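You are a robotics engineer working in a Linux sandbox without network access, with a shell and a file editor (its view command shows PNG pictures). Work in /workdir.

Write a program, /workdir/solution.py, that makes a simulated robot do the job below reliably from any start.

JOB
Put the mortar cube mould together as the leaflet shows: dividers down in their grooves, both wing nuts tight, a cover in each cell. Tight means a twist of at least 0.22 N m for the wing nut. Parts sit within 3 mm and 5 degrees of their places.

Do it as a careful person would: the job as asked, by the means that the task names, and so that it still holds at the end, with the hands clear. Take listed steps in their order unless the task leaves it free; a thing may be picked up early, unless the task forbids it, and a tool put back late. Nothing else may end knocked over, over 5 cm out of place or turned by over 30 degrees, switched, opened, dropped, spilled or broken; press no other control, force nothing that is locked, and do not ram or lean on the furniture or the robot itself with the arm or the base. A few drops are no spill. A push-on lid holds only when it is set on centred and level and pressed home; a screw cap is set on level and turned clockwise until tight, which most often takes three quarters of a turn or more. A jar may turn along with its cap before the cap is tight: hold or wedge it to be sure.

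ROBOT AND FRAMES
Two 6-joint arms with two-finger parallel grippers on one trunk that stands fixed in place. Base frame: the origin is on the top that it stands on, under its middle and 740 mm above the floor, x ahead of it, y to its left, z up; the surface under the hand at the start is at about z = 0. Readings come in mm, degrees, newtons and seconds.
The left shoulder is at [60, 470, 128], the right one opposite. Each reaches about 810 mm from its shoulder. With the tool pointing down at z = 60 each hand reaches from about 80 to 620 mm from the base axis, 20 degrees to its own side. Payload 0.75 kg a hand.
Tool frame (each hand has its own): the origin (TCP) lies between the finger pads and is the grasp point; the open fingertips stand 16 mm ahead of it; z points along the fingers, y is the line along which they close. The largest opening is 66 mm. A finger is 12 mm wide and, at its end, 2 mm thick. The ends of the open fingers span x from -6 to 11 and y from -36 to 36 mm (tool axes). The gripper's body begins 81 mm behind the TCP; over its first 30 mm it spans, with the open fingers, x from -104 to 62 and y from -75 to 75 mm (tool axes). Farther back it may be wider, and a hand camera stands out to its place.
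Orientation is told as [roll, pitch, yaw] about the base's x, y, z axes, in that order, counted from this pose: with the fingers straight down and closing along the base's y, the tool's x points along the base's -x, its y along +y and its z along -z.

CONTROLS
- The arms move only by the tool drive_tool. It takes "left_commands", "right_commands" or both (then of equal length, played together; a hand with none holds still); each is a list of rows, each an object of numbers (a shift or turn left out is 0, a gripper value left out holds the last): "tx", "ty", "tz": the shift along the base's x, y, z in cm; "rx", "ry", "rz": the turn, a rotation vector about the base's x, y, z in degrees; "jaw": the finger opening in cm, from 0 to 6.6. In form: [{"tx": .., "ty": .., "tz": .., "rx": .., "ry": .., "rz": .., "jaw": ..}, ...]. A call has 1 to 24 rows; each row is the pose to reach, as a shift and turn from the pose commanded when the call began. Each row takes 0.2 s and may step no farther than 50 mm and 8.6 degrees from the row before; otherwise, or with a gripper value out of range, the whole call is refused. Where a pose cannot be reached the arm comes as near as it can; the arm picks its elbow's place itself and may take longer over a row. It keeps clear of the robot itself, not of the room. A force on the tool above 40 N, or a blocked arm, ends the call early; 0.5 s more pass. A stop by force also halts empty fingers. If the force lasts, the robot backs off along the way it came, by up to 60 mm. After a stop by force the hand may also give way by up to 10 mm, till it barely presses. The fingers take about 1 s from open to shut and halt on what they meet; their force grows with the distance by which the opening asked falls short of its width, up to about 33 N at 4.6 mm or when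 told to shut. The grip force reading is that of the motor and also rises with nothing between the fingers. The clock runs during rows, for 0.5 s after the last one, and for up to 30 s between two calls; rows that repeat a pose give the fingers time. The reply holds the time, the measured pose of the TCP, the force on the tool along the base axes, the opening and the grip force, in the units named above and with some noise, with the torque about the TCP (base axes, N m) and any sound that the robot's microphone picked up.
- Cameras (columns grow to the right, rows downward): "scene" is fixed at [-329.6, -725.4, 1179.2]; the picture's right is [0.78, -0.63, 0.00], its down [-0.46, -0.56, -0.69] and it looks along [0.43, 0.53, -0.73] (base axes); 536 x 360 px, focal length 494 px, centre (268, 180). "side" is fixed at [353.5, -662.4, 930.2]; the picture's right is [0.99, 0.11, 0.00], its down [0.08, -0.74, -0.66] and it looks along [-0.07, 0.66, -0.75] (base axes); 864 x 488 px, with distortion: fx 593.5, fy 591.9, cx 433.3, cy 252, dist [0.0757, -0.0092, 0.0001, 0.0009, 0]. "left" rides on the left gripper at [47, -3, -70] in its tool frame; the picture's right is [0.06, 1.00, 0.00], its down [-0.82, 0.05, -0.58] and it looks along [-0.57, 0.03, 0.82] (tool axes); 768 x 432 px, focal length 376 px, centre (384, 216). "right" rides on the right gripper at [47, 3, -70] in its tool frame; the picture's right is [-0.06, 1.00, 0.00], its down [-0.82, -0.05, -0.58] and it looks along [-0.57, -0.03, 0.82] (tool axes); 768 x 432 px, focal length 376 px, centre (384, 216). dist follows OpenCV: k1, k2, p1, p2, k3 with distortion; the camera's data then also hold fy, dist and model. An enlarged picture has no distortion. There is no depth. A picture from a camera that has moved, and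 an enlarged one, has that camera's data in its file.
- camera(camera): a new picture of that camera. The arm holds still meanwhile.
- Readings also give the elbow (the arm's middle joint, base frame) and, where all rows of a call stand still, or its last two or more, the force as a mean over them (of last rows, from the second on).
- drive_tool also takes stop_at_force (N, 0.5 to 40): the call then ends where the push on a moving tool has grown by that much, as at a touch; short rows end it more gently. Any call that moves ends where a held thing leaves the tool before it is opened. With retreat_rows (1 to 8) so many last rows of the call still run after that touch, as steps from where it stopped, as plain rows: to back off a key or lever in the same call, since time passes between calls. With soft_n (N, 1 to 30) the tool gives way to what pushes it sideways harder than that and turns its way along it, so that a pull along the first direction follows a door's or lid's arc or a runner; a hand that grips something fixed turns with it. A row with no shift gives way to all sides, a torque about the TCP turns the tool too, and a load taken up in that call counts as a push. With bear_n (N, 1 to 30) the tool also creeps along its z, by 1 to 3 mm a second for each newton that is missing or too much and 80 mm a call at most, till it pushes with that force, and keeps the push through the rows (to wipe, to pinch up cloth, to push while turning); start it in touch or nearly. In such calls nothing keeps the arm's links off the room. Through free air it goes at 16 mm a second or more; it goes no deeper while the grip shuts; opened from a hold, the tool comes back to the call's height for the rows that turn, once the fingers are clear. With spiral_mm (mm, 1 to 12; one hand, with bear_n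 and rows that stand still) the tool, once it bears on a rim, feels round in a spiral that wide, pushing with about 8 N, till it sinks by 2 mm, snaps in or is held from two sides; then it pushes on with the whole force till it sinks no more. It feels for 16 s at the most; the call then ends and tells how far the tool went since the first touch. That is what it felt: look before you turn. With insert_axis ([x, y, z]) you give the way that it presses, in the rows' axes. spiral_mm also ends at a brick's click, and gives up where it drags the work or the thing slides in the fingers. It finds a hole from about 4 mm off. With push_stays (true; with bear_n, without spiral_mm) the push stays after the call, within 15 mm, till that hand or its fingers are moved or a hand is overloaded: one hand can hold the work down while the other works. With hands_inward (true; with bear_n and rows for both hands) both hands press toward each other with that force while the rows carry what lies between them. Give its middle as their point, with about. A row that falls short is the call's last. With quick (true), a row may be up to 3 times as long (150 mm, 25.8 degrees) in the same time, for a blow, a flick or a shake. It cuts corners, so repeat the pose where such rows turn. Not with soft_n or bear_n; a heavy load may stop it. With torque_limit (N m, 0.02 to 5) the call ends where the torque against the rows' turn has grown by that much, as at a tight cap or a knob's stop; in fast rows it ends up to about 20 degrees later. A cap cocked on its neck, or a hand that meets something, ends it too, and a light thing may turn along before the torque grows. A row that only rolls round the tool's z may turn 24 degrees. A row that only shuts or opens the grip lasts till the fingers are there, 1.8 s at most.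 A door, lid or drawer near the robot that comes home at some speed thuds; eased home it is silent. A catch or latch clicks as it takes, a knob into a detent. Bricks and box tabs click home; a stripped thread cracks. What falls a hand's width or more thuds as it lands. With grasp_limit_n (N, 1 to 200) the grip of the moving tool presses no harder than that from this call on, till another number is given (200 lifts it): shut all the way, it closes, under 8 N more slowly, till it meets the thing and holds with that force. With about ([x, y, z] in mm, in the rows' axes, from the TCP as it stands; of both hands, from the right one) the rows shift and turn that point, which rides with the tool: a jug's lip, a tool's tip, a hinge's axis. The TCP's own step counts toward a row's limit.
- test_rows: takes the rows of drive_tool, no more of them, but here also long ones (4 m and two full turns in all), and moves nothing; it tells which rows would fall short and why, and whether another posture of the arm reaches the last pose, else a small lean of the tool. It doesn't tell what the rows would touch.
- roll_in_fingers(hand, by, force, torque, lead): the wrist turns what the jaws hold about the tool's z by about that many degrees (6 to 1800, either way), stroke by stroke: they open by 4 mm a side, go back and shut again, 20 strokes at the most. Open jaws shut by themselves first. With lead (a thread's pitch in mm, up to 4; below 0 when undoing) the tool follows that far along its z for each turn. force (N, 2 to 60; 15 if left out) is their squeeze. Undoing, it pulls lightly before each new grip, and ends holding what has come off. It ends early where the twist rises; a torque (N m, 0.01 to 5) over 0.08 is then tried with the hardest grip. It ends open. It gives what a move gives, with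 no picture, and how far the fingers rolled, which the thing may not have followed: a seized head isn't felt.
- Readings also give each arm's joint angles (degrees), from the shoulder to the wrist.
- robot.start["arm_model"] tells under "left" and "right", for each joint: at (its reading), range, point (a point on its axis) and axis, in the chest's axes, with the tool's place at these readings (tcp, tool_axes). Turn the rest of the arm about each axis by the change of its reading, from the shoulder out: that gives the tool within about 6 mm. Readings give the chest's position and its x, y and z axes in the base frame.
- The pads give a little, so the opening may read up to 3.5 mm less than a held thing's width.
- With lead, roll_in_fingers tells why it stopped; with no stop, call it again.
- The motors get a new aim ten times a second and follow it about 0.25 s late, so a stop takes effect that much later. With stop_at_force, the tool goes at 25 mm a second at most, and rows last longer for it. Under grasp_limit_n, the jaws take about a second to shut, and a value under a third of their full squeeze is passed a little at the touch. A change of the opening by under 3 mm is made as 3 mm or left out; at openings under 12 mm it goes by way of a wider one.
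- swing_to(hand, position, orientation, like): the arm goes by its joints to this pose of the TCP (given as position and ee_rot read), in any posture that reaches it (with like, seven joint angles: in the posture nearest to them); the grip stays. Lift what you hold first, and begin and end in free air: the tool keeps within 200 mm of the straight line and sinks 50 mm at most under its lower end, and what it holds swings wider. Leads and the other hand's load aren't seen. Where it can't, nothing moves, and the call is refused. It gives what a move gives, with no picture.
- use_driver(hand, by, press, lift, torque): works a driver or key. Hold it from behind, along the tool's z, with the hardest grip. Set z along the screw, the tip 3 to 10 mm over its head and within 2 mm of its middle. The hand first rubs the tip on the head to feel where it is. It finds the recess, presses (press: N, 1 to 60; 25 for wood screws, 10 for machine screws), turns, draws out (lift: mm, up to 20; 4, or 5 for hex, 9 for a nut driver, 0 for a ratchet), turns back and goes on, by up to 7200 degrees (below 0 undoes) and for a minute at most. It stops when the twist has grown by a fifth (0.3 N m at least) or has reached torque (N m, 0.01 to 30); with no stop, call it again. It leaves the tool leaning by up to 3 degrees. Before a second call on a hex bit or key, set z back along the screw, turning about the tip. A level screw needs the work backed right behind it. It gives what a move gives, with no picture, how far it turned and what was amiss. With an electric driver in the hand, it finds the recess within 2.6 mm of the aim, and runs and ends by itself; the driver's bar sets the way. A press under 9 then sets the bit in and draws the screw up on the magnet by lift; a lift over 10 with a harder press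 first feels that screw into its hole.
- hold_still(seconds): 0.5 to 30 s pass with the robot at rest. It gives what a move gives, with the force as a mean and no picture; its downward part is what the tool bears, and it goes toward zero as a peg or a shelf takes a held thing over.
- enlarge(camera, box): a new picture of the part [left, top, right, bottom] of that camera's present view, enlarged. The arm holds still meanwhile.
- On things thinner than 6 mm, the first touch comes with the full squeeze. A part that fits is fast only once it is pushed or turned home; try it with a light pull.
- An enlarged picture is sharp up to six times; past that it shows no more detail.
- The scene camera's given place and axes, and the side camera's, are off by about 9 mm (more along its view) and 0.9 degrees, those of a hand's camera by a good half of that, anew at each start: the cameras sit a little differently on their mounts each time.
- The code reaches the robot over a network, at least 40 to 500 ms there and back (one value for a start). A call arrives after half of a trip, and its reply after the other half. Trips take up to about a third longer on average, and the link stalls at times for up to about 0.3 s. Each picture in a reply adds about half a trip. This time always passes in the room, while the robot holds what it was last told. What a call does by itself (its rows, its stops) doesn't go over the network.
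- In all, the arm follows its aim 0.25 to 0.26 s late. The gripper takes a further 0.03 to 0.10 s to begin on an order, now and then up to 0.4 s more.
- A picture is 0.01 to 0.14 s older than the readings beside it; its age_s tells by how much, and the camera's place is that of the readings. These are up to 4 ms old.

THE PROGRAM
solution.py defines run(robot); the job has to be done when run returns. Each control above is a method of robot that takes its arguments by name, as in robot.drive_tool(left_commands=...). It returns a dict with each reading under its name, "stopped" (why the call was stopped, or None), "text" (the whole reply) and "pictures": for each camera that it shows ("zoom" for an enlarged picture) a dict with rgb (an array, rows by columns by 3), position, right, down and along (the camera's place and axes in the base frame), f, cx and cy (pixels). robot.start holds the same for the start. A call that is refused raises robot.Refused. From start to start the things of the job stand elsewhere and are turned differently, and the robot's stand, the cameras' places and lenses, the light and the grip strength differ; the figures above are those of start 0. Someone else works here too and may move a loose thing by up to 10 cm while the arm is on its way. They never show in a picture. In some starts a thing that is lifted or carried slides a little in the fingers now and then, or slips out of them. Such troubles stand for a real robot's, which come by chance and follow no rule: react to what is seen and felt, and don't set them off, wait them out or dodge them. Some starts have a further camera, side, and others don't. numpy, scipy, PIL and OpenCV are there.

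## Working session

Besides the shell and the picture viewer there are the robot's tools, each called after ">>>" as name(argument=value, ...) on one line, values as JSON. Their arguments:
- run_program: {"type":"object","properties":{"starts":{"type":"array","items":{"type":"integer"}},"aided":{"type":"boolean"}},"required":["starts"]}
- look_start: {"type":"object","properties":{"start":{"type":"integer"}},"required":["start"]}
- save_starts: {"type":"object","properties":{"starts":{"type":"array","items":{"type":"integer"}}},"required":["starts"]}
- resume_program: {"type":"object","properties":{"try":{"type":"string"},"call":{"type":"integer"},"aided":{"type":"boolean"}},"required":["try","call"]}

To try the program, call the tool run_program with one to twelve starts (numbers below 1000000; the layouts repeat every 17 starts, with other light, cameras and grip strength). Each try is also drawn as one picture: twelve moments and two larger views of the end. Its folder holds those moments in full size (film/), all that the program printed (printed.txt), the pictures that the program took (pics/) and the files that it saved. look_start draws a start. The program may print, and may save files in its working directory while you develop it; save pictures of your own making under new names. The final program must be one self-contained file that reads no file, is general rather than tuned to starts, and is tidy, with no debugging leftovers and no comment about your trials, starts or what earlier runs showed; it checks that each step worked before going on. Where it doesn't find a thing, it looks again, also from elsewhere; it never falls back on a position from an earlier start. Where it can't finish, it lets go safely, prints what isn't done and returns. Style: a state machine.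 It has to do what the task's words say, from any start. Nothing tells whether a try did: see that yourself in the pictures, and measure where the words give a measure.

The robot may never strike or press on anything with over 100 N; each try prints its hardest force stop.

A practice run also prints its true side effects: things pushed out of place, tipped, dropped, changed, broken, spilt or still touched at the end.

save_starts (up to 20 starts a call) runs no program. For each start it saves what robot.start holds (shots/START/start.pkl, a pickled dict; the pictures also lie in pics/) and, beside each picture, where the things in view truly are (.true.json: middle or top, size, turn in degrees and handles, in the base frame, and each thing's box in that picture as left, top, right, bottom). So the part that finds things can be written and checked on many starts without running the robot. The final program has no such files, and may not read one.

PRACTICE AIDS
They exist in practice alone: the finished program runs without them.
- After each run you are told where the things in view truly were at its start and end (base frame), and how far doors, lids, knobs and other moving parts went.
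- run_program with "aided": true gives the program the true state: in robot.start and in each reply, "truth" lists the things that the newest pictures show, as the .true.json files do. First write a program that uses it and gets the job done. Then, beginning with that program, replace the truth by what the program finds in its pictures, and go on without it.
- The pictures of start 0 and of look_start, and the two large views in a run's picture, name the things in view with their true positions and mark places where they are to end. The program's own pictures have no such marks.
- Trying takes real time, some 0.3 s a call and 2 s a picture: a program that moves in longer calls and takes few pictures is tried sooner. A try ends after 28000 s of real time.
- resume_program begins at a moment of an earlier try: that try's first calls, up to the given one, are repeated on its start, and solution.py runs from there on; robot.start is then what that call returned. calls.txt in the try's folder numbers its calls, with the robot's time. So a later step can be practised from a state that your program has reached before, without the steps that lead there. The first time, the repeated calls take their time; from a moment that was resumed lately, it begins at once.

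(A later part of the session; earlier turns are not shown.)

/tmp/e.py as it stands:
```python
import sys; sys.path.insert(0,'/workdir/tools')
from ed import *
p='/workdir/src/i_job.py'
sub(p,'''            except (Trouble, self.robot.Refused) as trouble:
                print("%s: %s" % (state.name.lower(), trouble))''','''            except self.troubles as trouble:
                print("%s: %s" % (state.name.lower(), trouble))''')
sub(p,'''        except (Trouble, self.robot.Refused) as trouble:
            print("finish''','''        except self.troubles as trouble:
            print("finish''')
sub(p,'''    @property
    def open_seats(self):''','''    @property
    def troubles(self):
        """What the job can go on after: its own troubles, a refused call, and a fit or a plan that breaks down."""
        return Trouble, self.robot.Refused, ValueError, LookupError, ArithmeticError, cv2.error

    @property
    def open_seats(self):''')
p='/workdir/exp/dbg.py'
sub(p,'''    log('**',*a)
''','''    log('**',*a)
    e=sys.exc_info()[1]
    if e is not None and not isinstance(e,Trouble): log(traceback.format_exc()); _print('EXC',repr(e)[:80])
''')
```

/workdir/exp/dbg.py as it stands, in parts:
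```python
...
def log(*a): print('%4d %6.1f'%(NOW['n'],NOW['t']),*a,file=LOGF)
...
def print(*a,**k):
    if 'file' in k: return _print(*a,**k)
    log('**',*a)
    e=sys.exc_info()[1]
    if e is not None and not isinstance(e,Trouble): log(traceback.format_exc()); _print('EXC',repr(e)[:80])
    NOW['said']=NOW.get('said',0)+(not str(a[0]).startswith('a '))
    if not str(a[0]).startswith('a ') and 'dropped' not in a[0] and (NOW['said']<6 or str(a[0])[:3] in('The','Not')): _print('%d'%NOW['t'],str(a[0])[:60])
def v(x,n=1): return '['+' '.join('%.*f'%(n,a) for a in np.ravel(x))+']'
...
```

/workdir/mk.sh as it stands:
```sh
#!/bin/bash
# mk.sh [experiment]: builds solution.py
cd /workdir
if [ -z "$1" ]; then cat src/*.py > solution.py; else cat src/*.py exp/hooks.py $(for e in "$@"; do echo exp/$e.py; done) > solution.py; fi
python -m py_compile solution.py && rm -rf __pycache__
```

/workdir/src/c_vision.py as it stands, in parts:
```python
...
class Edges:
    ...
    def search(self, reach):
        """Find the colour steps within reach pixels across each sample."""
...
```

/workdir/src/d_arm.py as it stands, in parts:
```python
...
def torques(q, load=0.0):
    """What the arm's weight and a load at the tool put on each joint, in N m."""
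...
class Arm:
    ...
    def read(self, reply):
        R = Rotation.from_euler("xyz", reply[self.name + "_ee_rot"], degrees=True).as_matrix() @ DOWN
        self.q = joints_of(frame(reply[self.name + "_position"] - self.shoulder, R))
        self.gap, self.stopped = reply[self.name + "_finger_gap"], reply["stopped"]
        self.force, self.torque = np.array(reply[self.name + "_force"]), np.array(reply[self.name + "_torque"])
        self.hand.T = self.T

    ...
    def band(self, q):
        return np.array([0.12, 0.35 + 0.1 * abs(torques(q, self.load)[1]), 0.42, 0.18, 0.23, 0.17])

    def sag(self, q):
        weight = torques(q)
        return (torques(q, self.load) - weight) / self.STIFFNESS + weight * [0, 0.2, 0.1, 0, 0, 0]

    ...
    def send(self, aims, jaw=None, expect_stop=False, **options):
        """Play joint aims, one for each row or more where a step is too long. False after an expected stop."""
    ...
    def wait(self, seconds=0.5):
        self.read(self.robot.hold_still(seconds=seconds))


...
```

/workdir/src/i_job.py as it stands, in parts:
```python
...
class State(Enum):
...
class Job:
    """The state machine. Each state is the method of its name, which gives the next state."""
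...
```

```bash
cd /workdir; awk '/a wall is in place/{f=1} f' runs/057_start197/log.txt | grep -v "takes\|  slide" | sed 's/  */ /g' | cut -c1-260 | head -70
```

```text
 114 192.9 ** a wall is in place
 116 192.9 plan wall left at [498 -14 0] -> seat [237 221 14] tilt 31/30 q3 41/109 cost 7.4 early 0 0.0s
 116 192.9 REACH
 120 207.1 look#28 x2 l hand [-1.1 1.5 -1.4 -0.2 -0.0 -0.2] sup [0.84 454.60] 0.4s | wall [-0.3 0.0 0.0 0.0 0.0 0.1] sup [0.82 387.70 0.80] gap 29.7 
 120 207.1 GRASP
 129 225.2 CARRY
 131 225.2 look#30 x1 l hand [3.8 1.3 0.0 0.1 0.3 0.1] sup [0.93 1439.83] 0.4s | wall [0.7 0.1 3.4 0.4 0.0 0.2] sup [0.93 777.27 0.92] gap 13.7 
 132 225.2 plan wall left at [507 -15 24] -> seat [237 221 14] tilt 35/30 q3 55/109 cost 1.5 early 0 0.0s
 133 228.2 STOP drive_tool stopped in row 4 (left hand): the force on the tool passed its limit at 40 N (the readings are from after the stop); the commanded pose is now the measured one
 133 228.2 from [-44.3 55.5 35.9 -22.6 67.3 63.6] to [-47.5 15.0 84.1 -20.0 89.4 112.5] rows 60 row4 [-44.3 52.8 35.9 -22.6 70.0 63.6] now [-44.3 55.4 35.5 -22.2 68.1 63.3] F [-24.6 23.5 -7.1]
 133 228.2 route from [-44.3 55.5 35.9 -22.6 67.3 63.6] goal [-49.0 12.4 107.4 -18.7 83.3 140.5] now [-44.3 55.4 35.5 -22.2 68.1 63.3] F [-24.6 23.5 -7.1]
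 133 228.2 ** carry: the left hand was stopped: stopped in row 4 (left hand): the force on the tool passed its limit at 40 N (the readings are from after the stop); the commanded pose is now the measured one
 133 228.2 RECOVER
 135 231.7 CARRY
 137 231.7 look#32 x1 l hand [3.4 0.6 0.9 0.1 0.1 -0.0] sup [0.93 1465.43] 0.5s | wall [-0.1 0.2 0.3 0.4 -0.1 0.2] sup [0.91 795.39 0.91] gap 13.7 
 138 231.7 plan wall left at [507 -10 24] -> seat [237 221 14] tilt 34/30 q3 54/109 cost 1.5 early 0 0.0s
 139 234.9 STOP drive_tool stopped in row 5 (left hand): the force on the tool passed its limit at 40 N (the readings are from after the stop); the commanded pose is now the measured one
 139 234.9 from [-44.3 55.5 35.2 -22.0 68.5 62.7] to [-47.7 14.8 83.7 -19.9 89.9 112.0] rows 61 row4 [-44.3 52.7 35.2 -22.0 71.2 62.7] now [-44.3 55.5 35.0 -21.9 70.3 63.0] F [-24.9 24.7 -6.4]
 139 234.9 route from [-44.3 55.5 35.2 -22.0 68.5 62.7] goal [-49.4 12.3 107.0 -18.8 83.5 140.2] now [-44.3 55.5 35.0 -21.9 70.3 63.0] F [-24.9 24.7 -6.4]
 139 234.9 ** carry: the left hand was stopped: stopped in row 5 (left hand): the force on the tool passed its limit at 40 N (the readings are from after the stop); the commanded pose is now the measured one
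 139 234.9 RECOVER
 141 238.6 CARRY
 143 238.6 look#34 x1 l hand [1.0 0.2 0.2 0.0 0.1 -0.1] sup [0.93 1525.98] 0.4s | wall [0.1 0.2 -0.2 0.2 0.0 0.2] sup [0.91 786.33 0.91] gap 13.7 
 144 238.6 plan wall left at [503 -5 22] -> seat [237 221 14] tilt 33/30 q3 55/109 cost 1.2 early 0 0.0s
 145 242.2 STOP drive_tool stopped in row 7 (left hand): the force on the tool passed its limit at 40 N (the readings are from after the stop); the commanded pose is now the measured one
 145 242.2 from [-44.3 55.7 34.7 -21.9 70.5 62.5] to [-47.9 14.8 83.6 -19.8 90.5 111.9] rows 62 row4 [-44.3 52.9 34.7 -21.9 73.2 62.5] now [-44.3 55.7 34.3 -21.6 73.4 62.4] F [-7.0 5.5 -2.7]
 145 242.2 route from [-44.3 55.7 34.7 -21.9 70.5 62.5] goal [-49.6 12.3 106.8 -18.7 83.7 140.0] now [-44.3 55.7 34.3 -21.6 73.4 62.4] F [-7.0 5.5 -2.7]
 145 242.2 ** carry: the left hand was stopped: stopped in row 7 (left hand): the force on the tool passed its limit at 40 N (the readings are from after the stop); the commanded pose is now the measured one
 145 242.2 RECOVER
 147 245.9 CARRY
 149 245.9 look#36 x1 l hand [0.4 0.0 0.4 0.0 0.0 0.0] sup [0.92 1764.64] 0.5s | wall [0.0 0.2 0.0 0.2 -0.0 0.3] sup [0.92 794.99 0.91] gap 13.7 
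 150 245.9 plan wall left at [494 4 8] -> SPOT [430 -30 0] tilt 30/30 q3 55/58 cost 1.5 early 0 0.6s
 151 250.0 STOP drive_tool stopped in row 5 (left hand): the force on the tool passed its limit at 40 N (the readings are from after the stop); the commanded pose is now the measured one
 151 250.0 from [-44.3 56.9 34.0 -21.4 73.8 61.8] to [-51.4 35.8 53.2 -19.8 67.7 40.3] rows 122 row4 [-44.3 54.1 34.0 -21.4 76.5 61.8] now [-44.3 56.7 33.8 -21.1 75.7 61.6] F [-23.1 23.2 -6.0]
 151 250.0 route from [-44.3 56.9 34.0 -21.4 73.8 61.8] goal [-51.4 43.5 53.2 -19.8 60.0 40.3] now [-44.3 56.7 33.8 -21.1 75.7 61.6] F [-23.1 23.2 -6.0]
 151 250.0 ** carry: the left hand was stopped: stopped in row 5 (left hand): the force on the tool passed its limit at 40 N (the readings are from after the stop); the commanded pose is now the measured one
 151 250.0 RECOVER
 153 253.7 CARRY
 155 253.7 look#38 x1 l hand [-4.4 -0.4 -0.8 0.0 -0.4 0.1] sup [0.90 2023.55] 0.5s | wall [0.1 0.2 -0.1 -0.1 -0.3 0.3] sup [0.90 789.57 0.88] gap 13.7 
 156 253.7 plan wall left at [487 6 9] -> SPOT [430 -30 0] tilt 28/30 q3 55/58 cost 1.5 early 0 0.5s
 157 257.7 STOP drive_tool stopped in row 5 (left hand): the force on the tool passed its limit at 40 N (the readings are from after the stop); the commanded pose is now the measured one
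 157 257.7 from [-44.3 57.5 32.6 -20.9 76.6 61.1] to [-51.1 35.9 53.3 -19.6 68.2 40.4] rows 124 row4 [-44.3 54.8 32.6 -20.9 79.3 61.1] now [-44.3 57.6 32.2 -20.8 78.0 60.9] F [-24.2 24.7 -6.7]
 157 257.7 route from [-44.3 57.5 32.6 -20.9 76.6 61.1] goal [-51.1 43.6 53.3 -19.6 60.5 40.4] now [-44.3 57.6 32.2 -20.8 78.0 60.9] F [-24.2 24.7 -6.7]
 157 257.7 ** carry: the left hand was stopped: stopped in row 5 (left hand): the force on the tool passed its limit at 40 N (the readings are from after the stop); the commanded pose is now the measured one
 157 257.7 RECOVER
 159 261.3 CARRY
 161 261.3 look#40 x1 l hand [-4.8 -2.0 -0.8 -0.5 0.0 0.1] sup [0.90 2134.25] 0.5s | wall [0.3 -0.0 -0.4 -0.0 -4.5 -0.0] sup [0.87 787.40 0.87] gap 13.7 
 162 261.3 plan wall left at [479 7 3] -> SPOT [430 -30 0] tilt 31/25 q3 58/51 cost 2.2 early 0 0.6s
 163 265.8 STOP drive_tool stopped in row 6 (left hand): the force on the tool passed its limit at 40 N (the readings are from after the stop); the commanded pose is now the measured one
 163 265.8 from [-44.2 59.1 31.0 -20.7 79.1 60.4] to [-51.6 42.9 45.4 -15.6 72.4 37.2] rows 158 row4 [-44.2 56.3 31.0 -20.7 81.6 60.4] now [-44.3 58.7 31.6 -20.8 80.9 60.3] F [-9.5 9.8 -1.1]
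 163 265.8 route from [-44.2 59.1 31.0 -20.7 79.1 60.4] goal [-51.6 47.4 45.4 -15.6 67.9 37.2] now [-44.3 58.7 31.6 -20.8 80.9 60.3] F [-9.5 9.8 -1.1]
 163 265.8 ** carry: the left hand was stopped: stopped in row 6 (left hand): the force on the tool passed its limit at 40 N (the readings are from after the stop); the commanded pose is now the measured one
 163 265.8 RECOVER
 165 269.3 CARRY
 167 269.3 look#42 x1 l hand [0.6 0.6 0.1 0.0 -0.2 0.2] sup [0.90 2328.95] 0.6s | wall [-0.0 0.1 0.2 -0.2 -2.1 -0.1] sup [0.87 794.47 0.86] gap 13.7 
 168 269.3 plan wall left at [474 12 0] -> SPOT [430 -30 0] tilt 31/23 q3 59/47 cost 3.9 early 0 0.5s
 169 273.4 STOP drive_tool stopped in row 4 (left hand): the force on the tool passed its limit at 40 N (the readings are from after the stop); the commanded pose is now the measured one
 169 273.4 from [-44.2 60.4 28.4 -20.4 82.8 59.5] to [-52.1 45.1 40.5 -13.5 76.7 35.3] rows 129 row4 [-44.2 57.7 28.4 -20.4 85.5 59.5] now [-44.2 59.8 29.3 -20.3 83.3 59.5] F [-24.3 24.9 -6.1]
 169 273.4 route from [-44.2 60.4 28.4 -20.4 82.8 59.5] goal [-52.1 49.6 40.5 -13.5 72.2 35.3] now [-44.2 59.8 29.3 -20.3 83.3 59.5] F [-24.3 24.9 -6.1]
 169 273.4 ** carry: the left hand was stopped: stopped in row 4 (left hand): the force on the tool passed its limit at 40 N (the readings are from after the stop); the commanded pose is now the measured one
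 169 273.4 RECOVER
 171 277.2 CARRY
 173 277.2 look#44 x1 l hand [0.2 -0.3 -0.4 0.0 0.1 -0.0] sup [0.91 2429.63] 0.6s | wall [-0.0 0.1 0.1 -0.4 -0.7 -0.0] sup [0.88 789.66 0.87] gap 13.7 
 174 277.2 plan wall left at [470 16 1] -> SPOT [430 -30 0] tilt 31/22 q3 59/46 cost 5.5 early 0 0.6s
 175 281.5 STOP drive_tool stopped in row 4 (left hand): the force on the tool passed its limit at 40 N (the readings are from after the stop); the commanded pose is now the measured one
 175 281.5 from [-44.2 61.5 26.2 -20.3 85.6 58.8] to [-52.2 46.1 38.4 -13.1 78.3 34.8] rows 150 row4 [-44.2 58.7 26.2 -20.3 87.9 58.8] now [-44.2 60.5 27.4 -20.1 85.6 58.9] F [-24.5 24.1 -6.4]
 175 281.5 route from [-44.2 61.5 26.2 -20.3 85.6 58.8] goal [-52.2 50.6 38.4 -13.1 73.7 34.8] now [-44.2 60.5 27.4 -20.1 85.6 58.9] F [-24.5 24.1 -6.4]
 175 281.5 ** carry: the left hand was stopped: stopped in row 4 (left hand): the force on the tool passed its limit at 40 N (the readings are from after the stop); the commanded pose is now the measured one
 175 281.5 RECOVER
 177 285.3 CARRY
```

View /workdir/runs/057_start197/film.png

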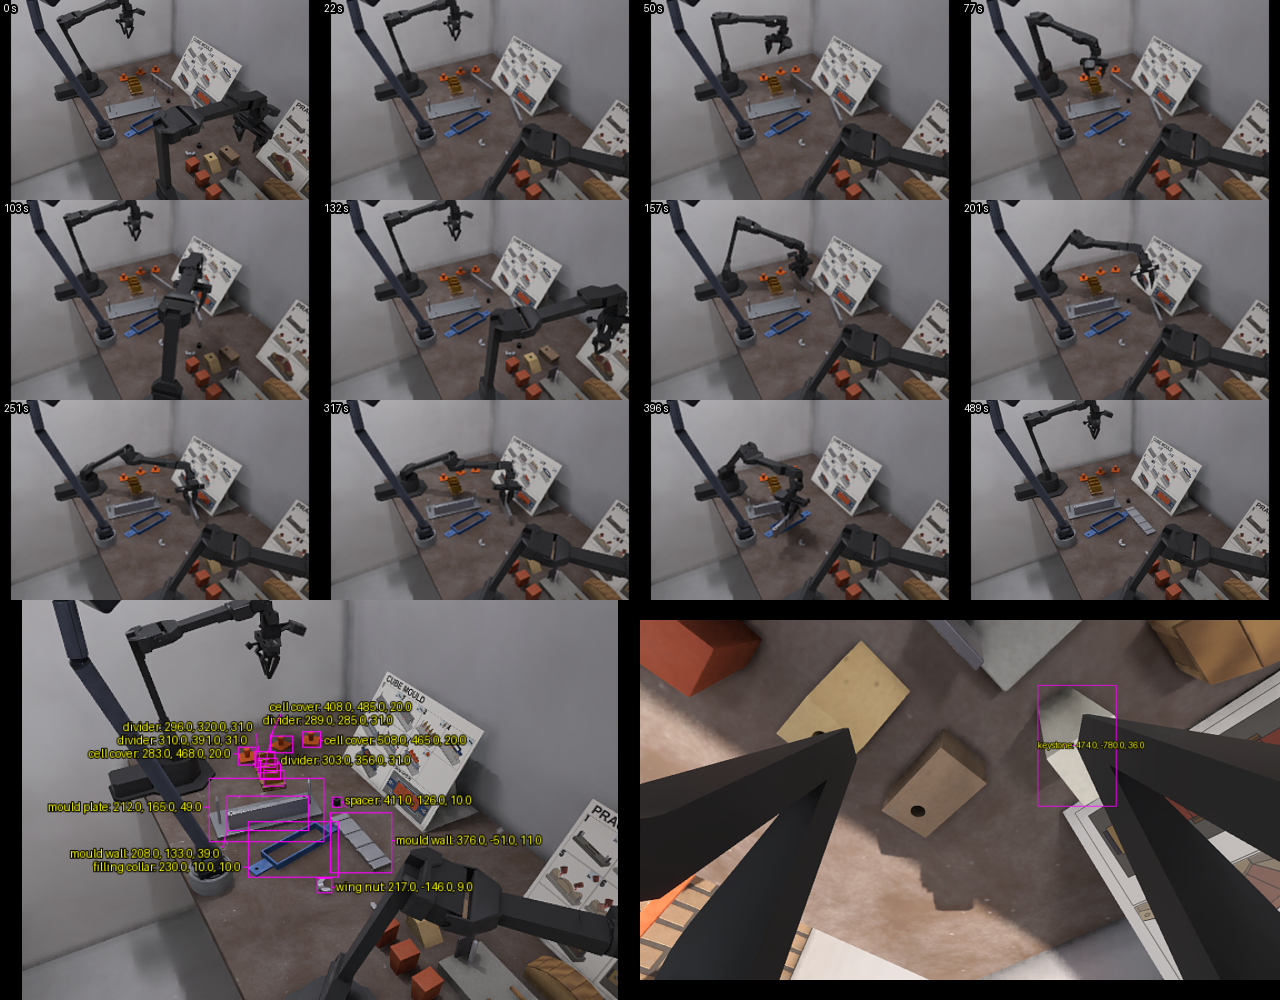

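```bash
cd /workdir; awk '$1>=177' runs/057_start197/log.txt | grep -v "takes\|  slide\|route from\|look#\|\*\* carry: the left hand was st\|RECOVER\|CARRY" | sed 's/  */ /g; s/(the readings.*//' | cut -c1-220 | head -60; sed -n 120,135p runs/057_start197/calls.txt | cut -c1-200; ls runs/057_start197/*.pkl | tail -30 | xargs -n1 basename | tr '\n' ' '
```

```text
 180 285.3 plan wall left at [468 19 1] -> SPOT [430 -30 0] tilt 30/22 q3 59/44 cost 7.3 early 0 0.5s
 181 289.5 STOP drive_tool stopped in row 4 (left hand): the force on the tool passed its limit at 40 N 
 181 289.5 from [-44.1 62.1 24.9 -20.2 87.2 58.3] to [-52.3 46.8 37.0 -12.6 79.5 34.3] rows 141 row4 [-44.1 59.3 24.9 -20.2 90.0 58.3] now [-44.1 60.8 26.8 -20.1 87.2 58.2] F [-24.4 23.6 -7.3]
 186 293.4 plan wall left at [464 23 1] -> SPOT [430 -30 0] tilt 30/21 q3 60/43 cost 10.8 early 0 0.5s
 187 297.8 STOP drive_tool stopped in row 6 (left hand): the force on the tool passed its limit at 40 N 
 187 297.8 from [-44.1 62.1 24.8 -20.2 88.5 57.9] to [-52.5 47.6 35.3 -12.2 80.7 34.0] rows 123 row4 [-44.1 59.3 24.8 -20.2 91.3 57.9] now [-44.1 61.1 26.5 -20.0 89.6 58.2] F [8.0 -6.9 0.5]
 191 301.6 ** carry: no way is found to take a wall to its place
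 195 310.6 ** carry: no way is found to take a wall to its place
 199 320.5 ** carry: no way is found to take a wall to its place
 203 329.6 ** carry: no way is found to take a wall to its place
 207 337.9 ** carry: no way is found to take a wall to its place
 211 345.5 ** carry: no way is found to take a wall to its place
 215 354.7 ** carry: no way is found to take a wall to its place
 219 363.6 ** carry: no way is found to take a wall to its place
 224 372.5 plan wall left at [455 36 76] -> SPOT [190 -70 0] tilt 30/20 q3 60/52 cost 2.3 early 0 0.5s
 225 379.0 text ['left hand out of reach, approached as far as the arm can: row 18 (row 18: the arm is stretched; short by 8.0 mm and 0.0 degrees)']
 230 399.4 STOP drive_tool stopped in row 3 (left hand): the force on the tool passed its limit at 40 N 
 230 399.4 from [-71.1 50.2 37.3 -19.1 88.3 73.8] to [-72.7 46.7 45.5 -18.5 83.7 73.8] rows 7 row4 [-72.7 45.3 45.5 -18.5 85.1 73.8] now [-71.5 48.9 39.8 -18.8 87.9 73.9] F [-10.7 31.7 -9.6]
 235 403.0 plan wall left at [201 -70 43] -> SPOT [430 -30 0] tilt 31/20 q3 64/42 cost 14.8 early 0 0.5s
 242 428.2 SET_DOWN
 243 430.9 STOP drive_tool stopped in row 5 (left hand): the force on the tool passed its limit at 40 N 
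 243 430.9 from [-52.9 53.0 33.5 -10.9 77.3 33.3] to [-52.6 53.7 39.8 -11.9 71.1 35.0] rows 10 row4 [-52.7 53.1 36.6 -11.3 74.4 34.1] now [-52.8 52.6 35.5 -11.4 75.8 33.7] F [-16.5 19.7 -8.4]
 243 430.9 ** set_down: the left hand was stopped: stopped in row 5 (left hand): the force on the tool passed its limit at 40 N 
 247 434.8 ** carry: no way is found to take a wall to its place
 251 443.3 ** carry: no way is found to take a wall to its place
 255 452.1 ** carry: no way is found to take a wall to its place
 256 458.0 STOP drive_tool stopped in row 1 (left hand): the force on the tool changed by as much as was asked; the commanded pose now lies on the row's line, as far along as the tool got
 264 489.2 ** Not done: wall, divider, divider, divider, divider, collar, spacer, spacer, wing nut, wing nut, cover, cover, cover, tightening the wing nuts
120 207.3 s camera
121 210.9 s drive_tool
122 212.4 s drive_tool
123 214.0 s drive_tool
124 216.8 s drive_tool
125 218.3 s drive_tool
126 219.8 s drive_tool
127 221.1 s drive_tool
128 222.4 s hold_still
129 225.2 s drive_tool
130 225.4 s camera
131 225.8 s enlarge
132 226.5 s test_rows
133 228.2 s drive_tool
134 229.4 s hold_still
135 231.7 s drive_tool
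job_0029_choose.pkl job_0053_choose.pkl job_0074_choose.pkl job_0084_carry.pkl job_0091_insert.pkl job_0114_choose.pkl job_0129_carry.pkl job_0135_carry.pkl job_0141_carry.pkl job_0147_carry.pkl job_0153_carry.pkl job_0159_carry.pkl job_0165_carry.pkl job_0171_carry.pkl job_0177_carry.pkl job_0183_carry.pkl job_0189_carry.pkl job_0193_carry.pkl job_0197_carry.pkl job_0201_carry.pkl job_0205_carry.pkl job_0209_carry.pkl job_0213_carry.pkl job_0217_carry.pkl job_0221_carry.pkl job_0232_carry.pkl job_0245_carry.pkl job_0249_carry.pkl job_0253_carry.pkl 
```

```bash
cd /workdir; cat src/g_plan.py
```

```text
# ---------------------------------------------------------------- how to take a part and where to put it

PAD = np.array([4.0, 0, 8])


class Grip:
    """A way to hold a part: the hand's pose in the part's frame, and the width between the pads.

    The open hand may come with a lean, which the part takes on as the fingers shut.
    """

    def __init__(self, point, closing, along, width, slack, back=0.0, cost=0.0, lean=0.0):
        R = np.c_[np.cross(closing, along), closing, along]
        self.T, self.coming = (frame(point, R @ spin(X, a)) @ frame(-PAD - back * Z) for a in (0, lean))
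        self.width, self.opening, self.cost = width, min(width + slack, FULL_OPENING), cost


def grips_of(shape):
    def family(point, closing, width, slack, tilt, along=-Z, cost=0.0, leans=(), **more):
        """Grips that close either way along a line, with the hand tilted about it by up to so many degrees."""
        ways = [(slack, 0, cost), (8, 0, cost + 1.5)] + [(slack, lean, cost + 1.5) for lean in leans]
        grips = [Grip(point, side * closing, spin(closing, a) @ along, width, play, cost=price, lean=lean, **more)
                 for side in (1, -1) for a in range(-tilt, tilt + 1, 10) for play, lean, price in ways]
        return [g for g in grips if Body(PALM, g.T).distance(Body(shape, UPRIGHT)) > 0]

    def around(*more, **named):
        return [g for closing in spin(Z, range(0, 180, 30)) @ X for g in family(more[0], closing, *more[1:], **named)]

    def across_height(point, width, slack, alongs, cost=2, **more):
        return [g for along in alongs for g in family(point, Z, width, slack, 40, along, cost, **more)]

    if shape is WALL:
        return family((0, 0, 34), Y, 14, 16, 50, leans=(-10, 10)) + [
            g for x in (0, -35, 35, -70, 70) for g in across_height((x, 0, 25), 50, 16, (Y, -Y), cost=2 + (x / 20) ** 2)]
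    if shape is DIVIDER:
        return (family((0, 0, 28), X, 6, 13, 60) + family((0, 0, 39), X, 6, 13, 50, cost=1.5)
                + family((0, 0, 30), Y, 57, 9, 130, cost=2) + family((0, 0, 41), Y, 57, 9, 40, cost=2.5)
                + across_height((0, 0, 25), 50, 14, (X, -X)))
    if shape is COLLAR:
        return [g for side in (-1, 1) for g in family((0, side * 31.45, 12), Y, 4, 16, 50)]
    if shape is SPACER:
        return around((0, 0, 12), 22, 16, 120)
    if shape is COVER:
        return (around((0, 0, 31), 20, 18, 90)
                + [g for closing in (X, Y) for g in family((0, 0, 8), closing, 53, 12, 180, cost=3)]
                + [g for side in (X, Y, -X, -Y) for g in across_height(19.5 * side + 4.85 * Z, 9.7, 12, [-side], cost=4)])
    return family((0, 0, 19), X, 44, 14, 150, back=2.5) + across_height((0, 0, 6.5), 13, 14, (Y, -Y), back=4, leans=(-29, 29))


GRIPS = {shape: grips_of(shape) for shape in (WALL, DIVIDER, COLLAR, SPACER, COVER, NUT)}


class Seat:
    """Where a part is to go: its poses that count as right, and how far below its entry it rests.

    From the height guided on down, the part slides home by itself; the fingers may let it go early where they
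    would be in the way, and must where they would make it bind. A seat between parts shifts with their play.
    """

    def __init__(self, shape, poses, depth, guided=0.0, on=None, between=()):
        self.shape, self.poses, self.depth, self.guided = shape, np.array(poses), depth, guided
        self.on, self.between = on, between
        self.early = (24 if shape is COLLAR else 0, max(guided - 4, 0)) if on else (0, Planner.RISE)

    def places(self):
        play = sum(part.pose.T[:3, 3] * [1, 1, 0] / len(self.between) for part in self.between)
        return self.on.T @ shifted(self.poses, play) if self.on else self.poses

    def takes(self, part):
        """Count the part as fitted if it stands here, and tell whether it does."""
        T = inv(self.on.T) @ part.T
        pose = min(self.poses, key=lambda pose: abs(wrap(yaw_of(T) - yaw_of(pose))))
        off = step_between(*(each @ frame(self.shape.middle) for each in (pose, T)))
        twist = abs(off[5]) if self.shape not in (SPACER, NUT) else 0
        right = not part.lost and norm(off[:2]) < 3 and abs(off[2]) < 2.5 and norm(off[3:5]) < 4.5 and twist < 5
        part.seat = self if right else None
        if right:
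            part.put(self.on.T @ flat(*carry(T, self.shape.middle)[:2], yaw_of(T), pose[2, 3]), flatly(0.3, 0.3), self.on)
        return right


def leaflet_steps(plate, walls):
    """The seats on the plate, step by step."""
    def seats(shape, places, z, top, guided, step, between=()):
        return [Seat(shape, [flat(x, 0, yaw, z) for yaw in range(0, 360, step)], top - z, guided, plate.pose, between)
                for x in places]

    studs = (STUD_X, -STUD_X)
    return [[Seat(WALL, [flat(0, y, yaw, PLATE_TOP)], PIN_TOP - PLATE_TOP, 5, plate.pose)
             for y, yaw in ((PIN_Y, 0), (-PIN_Y, 180))],
            seats(DIVIDER, GROOVES, PLATE_TOP, WALL_TOP, 28, 180, walls),
            seats(COLLAR, [0], WALL_TOP, STUD_TOP, 30.5, 180),
            seats(SPACER, studs, LUG_TOP, STUD_TOP, 16, 15),
            seats(NUT, studs, THREAD_TOP, THREAD_TOP + 2, 2.5, 15),
            seats(COVER, CELLS, WALL_TOP - PLUG, WALL_TOP + 20, 3.5, 90, walls)]


class Move:
    """One carry: the arm and the grip that take a part to one of a seat's poses.

    The hand takes it so many mm higher (rise) and lets it go so many mm higher (early) for the fingers to have room.
    """

    def __init__(self, cost, part, arm, grip, seat, number, rise, early):
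        self.cost, self.part, self.arm, self.grip = cost, part, arm, grip
        self.seat, self.number, self.rise, self.early = seat, number, rise, early

    @property
    def place(self):
        return self.seat.places()[self.number]

    @property
    def off(self):
        """Where the part is, from its place along the base's axes."""
        return self.part.T[:3, 3] - self.place[:3, 3]

    @property
    def foot(self):
        """How high the corners of the part's foot are over its place."""
        points = self.part.shape.points
        return carry(inv(self.place) @ self.part.T, points[points[:, 2] < 0.1])[:, 2]

    @property
    def hold(self):
        """The hand's pose in the part's frame."""
        return inv(self.part.T) @ self.arm.hand.T

    def taking(self, back=0.0):
        return shifted(self.part.T @ self.grip.coming @ frame(-Z * back), Z * self.rise)

    def setting(self, height, aside=(0, 0)):
        """The hand's pose that has the part so high over its place."""
        return shifted(self.place, np.r_[aside, height]) @ (self.hold if self.arm.held else self.grip.T)

    def in_reach(self, bench):
        taking = self.arm.held or bench.reaches(self.arm, [self.taking(APPROACH), self.taking()])
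        return taking and bench.reaches(self.arm, [self.setting(self.seat.depth + 12), self.setting(self.early)])


class Planner:
    """Chooses how a part gets to a seat with the most room, if need be by way of free spots on the table.

    Its costs are arrays by arm, pose and grip, and infinite for what cannot be done.
    """

    RELAY, RISE = 4.0, 10.5

    def __init__(self, bench, part, carry=None):
        """With carry, the Move that has the part in hand, it goes on from the hold that the hand has."""
        self.bench, self.part, self.terrain = bench, part, bench.terrain(but=part)
        self.grips = list(GRIPS[part.shape])
        if carry:
            self.grips.append(copy.copy(carry.grip))
            self.grips[-1].T, self.grips[-1].cost = carry.hold, np.inf
        self.openings, self.costs = np.array([(g.opening, g.cost) for g in self.grips]).T
        self.holds, self.comings = np.array([(g.T, g.coming) for g in self.grips]).swapaxes(0, 1)
        if carry:
            self.start, self.rises = np.full((2, 1, len(self.grips)), np.inf), np.zeros((1, len(self.grips)))
            self.start[bench.arms.index(carry.arm), 0, -1] = 0
        else:
            self.start, self.rises = self.taking(part.T[None])

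    def batches(self, poses, holds, wanted):
        """For each opening: the numbers of the poses and grips that leave the hand steep enough, and its poses there."""
        steep = (poses[:, 2] @ holds[:, :, 2].T < -0.45) & wanted
        for opening in set(self.openings):
            pose, grip = np.nonzero(steep & (self.openings == opening))
            if len(pose):
                yield opening, pose, grip, poses[pose] @ holds[grip]

    def strain(self, hands, opening):
        """The cost, by arm and column, of the open hand being at the poses in all these rows."""
        hands = np.array(hands)
        costs = np.array([arm.strain(arm.joints(hands)).max(0) for arm in self.bench.arms])
        for hand in hands:
            chosen = np.isfinite(costs).any(0)
            fingers, palm = self.terrain.hand_room(hand[chosen], opening)
            cramped = ((3 / fingers.clip(1)) ** 2 + (12 / palm.clip(1)) ** 2) / len(hands)
            costs[:, chosen] += np.where((fingers < 1) | (palm < 4), np.inf, cramped)
        return costs + (np.degrees(np.arccos(-hands[0, :, 2, 2].clip(-1, 1))) / 35) ** 2

    def taking(self, poses):
        """The costs of taking the part from these poses, and how far the hand is raised for it."""
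        costs, rises = np.full((2, len(poses), len(self.grips)), np.inf), np.zeros((len(poses), len(self.grips)))
        for opening, pose, grip, hands in self.batches(poses, self.comings, np.isfinite(self.costs)):
            rise = self.terrain.rise(hands, opening)
            pose, grip, hands, rise = (column[rise < self.RISE] for column in (pose, grip, hands, rise))
            hands, rises[pose, grip] = shifted(hands, np.outer(rise, Z)), np.maximum(rise - 1, 0)
            costs[:, pose, grip] = self.strain([hands @ frame(-Z * back) for back in (0, 20, APPROACH)], opening) + (rise / 5) ** 2
        return self.costs + costs, rises

    def early(self, seat, hands, opening):
        rise = self.terrain.rise(hands, opening)
        return np.clip(rise + 3 * (rise > 0), *seat.early)

    def setting(self, seat, wanted=True):
        costs = np.full((2, len(seat.poses), len(self.grips)), np.inf)
        for opening, pose, grip, hands in self.batches(seat.places(), self.holds, wanted):
            early = self.early(seat, hands, opening)
            low, high = shifted(hands, np.outer(early, Z)), shifted(hands, Z * (seat.depth + 8))
            fall = (early - seat.early[0]) / (12 if seat.on else 1)
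            costs[:, pose, grip] = self.strain([low, high, low @ frame(-Z * 30)], opening) + fall
        return costs

    def spots(self, rests):
        """A seat made of these rests at places on the table that are well clear of everything."""
        shape = self.part.shape
        x, y = np.mgrid[190:470:20, -230:340:20].reshape(2, -1)
        points, skin = np.c_[x, y, 0 * x], np.vstack([shape.points, shape.skin[::3]])
        points = points[np.all([norm((points - arm.shoulder)[:, :2], axis=1) > 290 for arm in self.bench.arms], 0)]
        poses = frame(points)[:, None] @ frame(R=spin(Z, np.arange(0, 360, 30)))

        def free(poses, rest):
            return self.terrain.room(poses, carry(rest, skin) * [1, 1, 0])[0] >= 12

        ring = np.vstack([r * spin(Z, np.arange(0, 360, 15)) @ X + Z * r / 2 for r in (25, 50, 80, 110)])
        openness = sum(self.terrain.room(frame(points), piece)[0] for piece in np.split(ring, 16))
        worth, chosen = np.where(free(poses, UPRIGHT).any(1), openness - norm(points - [280, 0, 0], axis=1) / 5, -np.inf), []
        for _ in range(4):
            best = np.argmax(worth)
            if np.isfinite(worth[best]):
                chosen += [T @ rest for rest in rests for T in poses[best][free(poses[best], rest)]]
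            worth[norm(points - points[best], axis=1) < 90] = -np.inf
        return Seat(shape, chosen, 6 + shape.radius / 4)

    def options(self, seats, rests):
        """Seats that the part may go to next, with the costs from there on; rests are those allowed on the way."""
        options = [(seat, self.setting(seat, bool(rests) or np.isfinite(self.start).any(0))) for seat in seats]
        if rests and len((spots := self.spots(rests)).poses):
            by_spot = setting = self.setting(spots)
            if seats:
                retaking = self.taking(np.array([settled(spots.shape, T)[0] for T in spots.poses]))[0]
                onward = np.min([costs.min(1, keepdims=True) for _, costs in options], 0)
                for _ in range(3):
                    by_spot = setting + self.RELAY + (retaking + onward).min((0, 2))[:, None]
                    onward = np.minimum(onward, by_spot.min(1, keepdims=True))
            options.append((spots, by_spot))
        return options

    def moves(self, seats, rests):
        """The cheapest few Moves toward these seats; with no seats, just to the table."""
        moves = []
        for seat, costs in self.options(seats, rests):
            costs = costs + self.start
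            for index in np.argsort(costs, None)[:40]:
                arm, number, grip = np.unravel_index(index, costs.shape)
                if np.isfinite(costs.flat[index]):
                    early = self.early(seat, seat.places()[[number]] @ self.holds[grip], self.openings[grip])[0]
                    moves.append(Move(costs.flat[index], self.part, self.bench.arms[arm], self.grips[grip], seat, number,
                                      self.rises[0, grip], early))
        return moves
```

```bash
cd /workdir; cat > exp/r.py <<'E'
RESUME='/workdir/runs/057_start197/job_0129_carry.pkl'
def carry_(self):
    a=self.move.arm
    def show(t): log(t,'aim',v(a.aim,2),'q',v(a.q,2),'aim-neutral',v(a.aim-a.q+a.sag(a.q),2),'F',v(a.force,0),'tq',v(a.torque,2),a.stopped)
    log('sag',v(a.sag(a.q),2),'band',v(a.band(a.q),2),'load',a.load,'torques',v(torques(a.q,a.load),2))
    a.wait(); show('start')
    for d in [(0,-1,0,0,0,0)]*7+[(0,0,0.5,0,0,0)]*6:
        a.send([a.aim+np.array(d)],expect_stop=True); show(str(d))
    return State.DONE
Job.carry=carry_
Job.finish=lambda self:None
E
./mk.sh dbg r
```

```text
(no output)
```

>>> resume_program(try="057_start197", call=129)

```text
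start 197: the program ran to its end; ended at 241 s after 14 calls; force stops 3, the hardest at 40 N; side effects: mould wall1 is still touched; picture: runs/058_start197/film.png
truly, at the start (base frame, mm): mould plate middle [212.0, 165.0, 49.0], turned 173.0 degrees; mould wall middle [449.0, 276.0, 25.0], turned -82.0 degrees; mould wall middle [480.0, -36.0, 25.0], turned 71.0 degrees; divider middle [310.0, 391.0, 31.0], turned -101.0 degrees; divider middle [303.0, 356.0, 31.0], turned -101.0 degrees; divider middle [296.0, 320.0, 31.0], turned -101.0 degrees; divider middle [289.0, 285.0, 31.0], turned -101.0 degrees; filling collar middle [230.0, 10.0, 10.0], turned -167.0 degrees; spacer middle [411.0, 126.0, 10.0], turned 7.0 degrees; spacer middle [362.0, -243.0, 10.0], turned 44.0 degrees; cell cover middle [408.0, 485.0, 20.0], turned 113.0 degrees; cell cover middle [283.0, 468.0, 20.0], turned 78.0 degrees; cell cover middle [508.0, 465.0, 20.0], turned 144.0 degrees; wing nut middle [217.0, -146.0, 9.0], turned 84.0 degrees; wing nut middle [298.0, -265.0, 9.0], turned 147.0 degrees; pier brick middle [438.0, -359.0, 17.0], turned 93.0 degrees
truly, at the end (base frame, mm): mould plate middle [212.0, 165.0, 49.0], turned 173.0 degrees; mould wall middle [208.0, 133.0, 39.0], turned 173.0 degrees; mould wall middle [473.0, -27.0, 26.0], turned 75.0 degrees; divider middle [310.0, 391.0, 31.0], turned -101.0 degrees; divider middle [303.0, 356.0, 31.0], turned -101.0 degrees; divider middle [296.0, 320.0, 31.0], turned -101.0 degrees; divider middle [289.0, 285.0, 31.0], turned -101.0 degrees; filling collar middle [230.0, 10.0, 10.0], turned -167.0 degrees; spacer middle [411.0, 126.0, 10.0], turned 7.0 degrees; spacer middle [362.0,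 -243.0, 10.0], turned 44.0 degrees; cell cover middle [408.0, 485.0, 20.0], turned 113.0 degrees; cell cover middle [283.0, 468.0, 20.0], turned 78.0 degrees; cell cover middle [508.0, 465.0, 20.0], turned 144.0 degrees; wing nut middle [217.0, -146.0, 9.0], turned 84.0 degrees; wing nut middle [298.0, -265.0, 9.0], turned 147.0 degrees; keystone middle [474.0, -780.0, 36.0], turned -95.0 degrees
```

```bash
cd /workdir; cat $(ls -d runs/* | tail -1)/log.txt | cut -c1-230
```

```text
 129    0.0 sag [0.00 3.09 0.86 0.38 0.18 -0.00] band [0.12 1.55 0.42 0.18 0.23 0.17] load 3.8 torques [0.00 12.02 5.26 0.57 0.51 0.01]
 130  226.4 start aim [-44.30 51.74 35.04 -22.99 67.15 63.55] q [-44.29 55.40 36.02 -22.66 67.17 63.57] aim-neutral [-0.01 -0.57 -0.13 0.05 0.16 -0.01] F [23 -20 -3] tq [0.25 0.29 -0.19] None
 131  227.6 (0, -1, 0, 0, 0, 0) aim [-44.30 50.74 35.04 -22.99 67.15 63.55] q [-44.29 55.52 35.41 -22.73 67.72 63.31] aim-neutral [-0.01 -1.69 0.48 0.13 -0.39 0.24] F [-2 1 -12] tq [-0.12 -0.34 0.11] None
 132  228.5 (0, -1, 0, 0, 0, 0) aim [-44.30 49.74 35.04 -22.99 67.15 63.55] q [-44.27 55.33 35.50 -22.90 67.68 63.42] aim-neutral [-0.03 -2.50 0.39 0.31 -0.35 0.13] F [24 -22 -9] tq [0.05 0.05 -0.04] None
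 133  229.5 STOP drive_tool stopped in row 1 (left hand): the force on the tool passed its limit at 40 N (the readings are from after the stop); the commanded pose is now the measured one
 133  229.5 (0, -1, 0, 0, 0, 0) aim [-44.30 52.29 34.70 -22.95 67.84 63.46] q [-44.30 55.38 35.56 -22.56 68.02 63.46] aim-neutral [0.00 0.00 -0.00 0.00 -0.00 -0.00] F [-16 15 -6] tq [-0.30 -0.17 0.10] stopped in row 1 (left hand):
 134  230.4 (0, -1, 0, 0, 0, 0) aim [-44.30 51.29 34.70 -22.95 67.84 63.46] q [-44.26 55.38 35.80 -22.89 67.85 63.77] aim-neutral [-0.04 -1.00 -0.25 0.33 0.17 -0.30] F [19 -18 -2] tq [0.35 0.21 -0.12] None
 135  231.9 STOP drive_tool stopped in row 1 (left hand): the force on the tool passed its limit at 40 N (the readings are from after the stop); the commanded pose is now the measured one
 135  231.9 (0, -1, 0, 0, 0, 0) aim [-44.30 52.30 36.01 -22.92 67.42 63.63] q [-44.30 55.38 36.86 -22.53 67.59 63.63] aim-neutral [0.00 0.00 0.00 -0.00 -0.00 -0.00] F [-21 20 -7] tq [-0.32 -0.21 0.09] stopped in row 1 (left hand):
 136  232.9 (0, -1, 0, 0, 0, 0) aim [-44.30 51.30 36.01 -22.92 67.42 63.63] q [-44.28 55.25 39.05 -22.81 66.35 64.09] aim-neutral [-0.02 -0.89 -2.20 0.27 1.23 -0.46] F [20 -19 -4] tq [0.28 0.16 -0.10] None
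 137  233.9 (0, -1, 0, 0, 0, 0) aim [-44.30 50.30 36.01 -22.92 67.42 63.63] q [-44.26 55.34 38.81 -22.64 66.67 64.01] aim-neutral [-0.04 -1.97 -1.96 0.10 0.91 -0.38] F [1 -0 -12] tq [-0.29 -0.17 0.11] None
 138  235.4 STOP drive_tool stopped in row 1 (left hand): the force on the tool passed its limit at 40 N (the readings are from after the stop); the commanded pose is now the measured one
 138  235.4 (0, 0, 0.5, 0, 0, 0) aim [-44.30 52.16 38.64 -22.77 66.31 64.03] q [-44.30 55.22 39.49 -22.39 66.47 64.03] aim-neutral [0.00 0.00 0.00 -0.00 -0.00 -0.00] F [-6 7 -4] tq [-0.16 -0.08 0.05] stopped in row 1 (left hand): 
 139  236.4 (0, 0, 0.5, 0, 0, 0) aim [-44.30 52.16 39.14 -22.77 66.31 64.03] q [-44.25 54.52 41.91 -22.82 64.90 64.76] aim-neutral [-0.05 0.68 -1.93 0.43 1.57 -0.73] F [23 -21 5] tq [0.54 0.19 -0.21] None
 140  237.3 (0, 0, 0.5, 0, 0, 0) aim [-44.30 52.16 39.64 -22.77 66.31 64.03] q [-44.25 54.52 41.91 -22.82 64.90 64.76] aim-neutral [-0.05 0.68 -1.43 0.43 1.57 -0.73] F [20 -18 3] tq [-0.04 -0.27 -0.01] None
 141  238.3 (0, 0, 0.5, 0, 0, 0) aim [-44.30 52.16 40.14 -22.77 66.31 64.03] q [-44.24 54.50 41.95 -22.88 64.98 64.80] aim-neutral [-0.06 0.71 -0.97 0.49 1.49 -0.77] F [13 -12 2] tq [-0.18 -0.46 0.13] None
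 142  239.4 (0, 0, 0.5, 0, 0, 0) aim [-44.30 52.16 40.64 -22.77 66.31 64.03] q [-44.15 54.18 42.62 -23.31 64.95 64.90] aim-neutral [-0.15 1.02 -1.14 0.92 1.51 -0.86] F [-0 -1 2] tq [-0.31 -0.39 0.11] None
 143  240.4 (0, 0, 0.5, 0, 0, 0) aim [-44.30 52.16 41.14 -22.77 66.31 64.03] q [-44.16 54.23 42.48 -23.23 65.16 64.84] aim-neutral [-0.14 0.97 -0.50 0.85 1.30 -0.81] F [14 -15 6] tq [-0.13 -0.25 0.04] None
```

```bash
cd /workdir; cat > tools/t42.py <<'E'
import glob,re,collections
rows=[]
for d in sorted(glob.glob('/workdir/runs/0[45]*')):
    n=int(d.split('/')[-1][:3])
    if n<45 or n in(52,53,54,55,58): continue
    try: L=open(d+'/log.txt').read().split('\n')
    except: continue
    cur=None; state=None
    for i,l in enumerate(L):
        m=re.search(r'plan (.*) (left|right) at (\[.*?\]) -> (\w+) (\[.*?\]) tilt (\S+) q3 (\d+)/(\d+) cost (\S+)',l)
        if m and 'REACH' in L[i+1]:
            cur=dict(d=d.split('/')[-1],part=m[1],q=min(int(m[7]),int(m[8])),qt=int(m[7]),qs=int(m[8]),cost=float(m[9]),stops=[],to=m[4]); rows.append(cur)
        if 'passed its limit' in l and 'STOP' in l and cur:
            f=re.search(r'now \[(.*?)\]',L[i+1]); cur['stops'].append(float(f[1].split()[2]) if f else -1)
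for lo,hi in((0,40),(40,43),(43,46),(46,50),(50,55),(55,65),(65,140),(140,180)):
    R=[r for r in rows if lo<=r['q']<hi]
    print(lo,hi,len(R),'with stops',sum(bool(r['stops']) for r in R),dict(collections.Counter(r['part'] for r in R)) if hi<56 else '')
for r in rows:
    if r['q']<46 or r['stops']: print(r['d'],int(r['d'].split('start')[1])%17,r['part'],r['to'],r['qt'],r['qs'],r['cost'],r['stops'][:6])
E
python tools/t42.py
```

```text
0 40 0 with stops 0 {}
40 43 3 with stops 1 {'spacer': 2, 'wall': 1}
43 46 3 with stops 0 {'wall': 2, 'collar': 1}
46 50 17 with stops 0 {'wing nut': 5, 'wall': 9, 'collar': 3}
50 55 27 with stops 0 {'wall': 13, 'spacer': 4, 'collar': 3, 'divider': 3, 'wing nut': 4}
55 65 110 with stops 2 
65 140 487 with stops 16 
140 180 0 with stops 0 
046_start122 3 divider SPOT 134 70 15.7 [130.2]
046_start122 3 wing nut SPOT 59 139 13.2 [138.3]
046_start122 3 wing nut SPOT 144 139 13.7 [-1]
046_start122 3 wing nut SPOT 145 139 13.7 [-1]
046_start122 3 wing nut SPOT 144 139 13.7 [-1]
046_start122 3 wing nut SPOT 146 139 13.8 [-1]
049_start138 2 wing nut seat 152 83 7.7 [152.3]
049_start138 2 wing nut seat 150 83 8.1 [150.0]
049_start138 2 wing nut seat 152 84 7.4 [152.5]
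049_start138 2 wing nut seat 150 83 8.1 [150.0]
049_start138 2 wing nut seat 152 84 7.3 [152.4]
049_start138 2 wing nut seat 150 83 8.1 [149.9]
049_start138 2 wing nut seat 152 85 7.2 [152.7]
049_start138 2 wing nut seat 150 83 8.0 [149.8]
049_start138 2 wing nut seat 152 85 7.2 [152.4]
049_start138 2 wing nut seat 152 85 7.2 [152.6]
049_start138 2 wing nut seat 150 83 8.1 [149.8]
049_start144 8 spacer seat 41 106 7.9 []
049_start149 13 wall SPOT 82 45 25.3 []
049_start149 13 wall SPOT 45 113 32.2 []
051_start178 8 collar seat 44 116 5.1 []
051_start181 11 collar seat 106 56 7.1 [57.4, 55.5]
057_start195 8 spacer seat 41 106 7.6 []
057_start197 10 wall seat 41 109 7.4 [35.5, 35.0, 34.3, 33.8, 32.2, 31.6]
```

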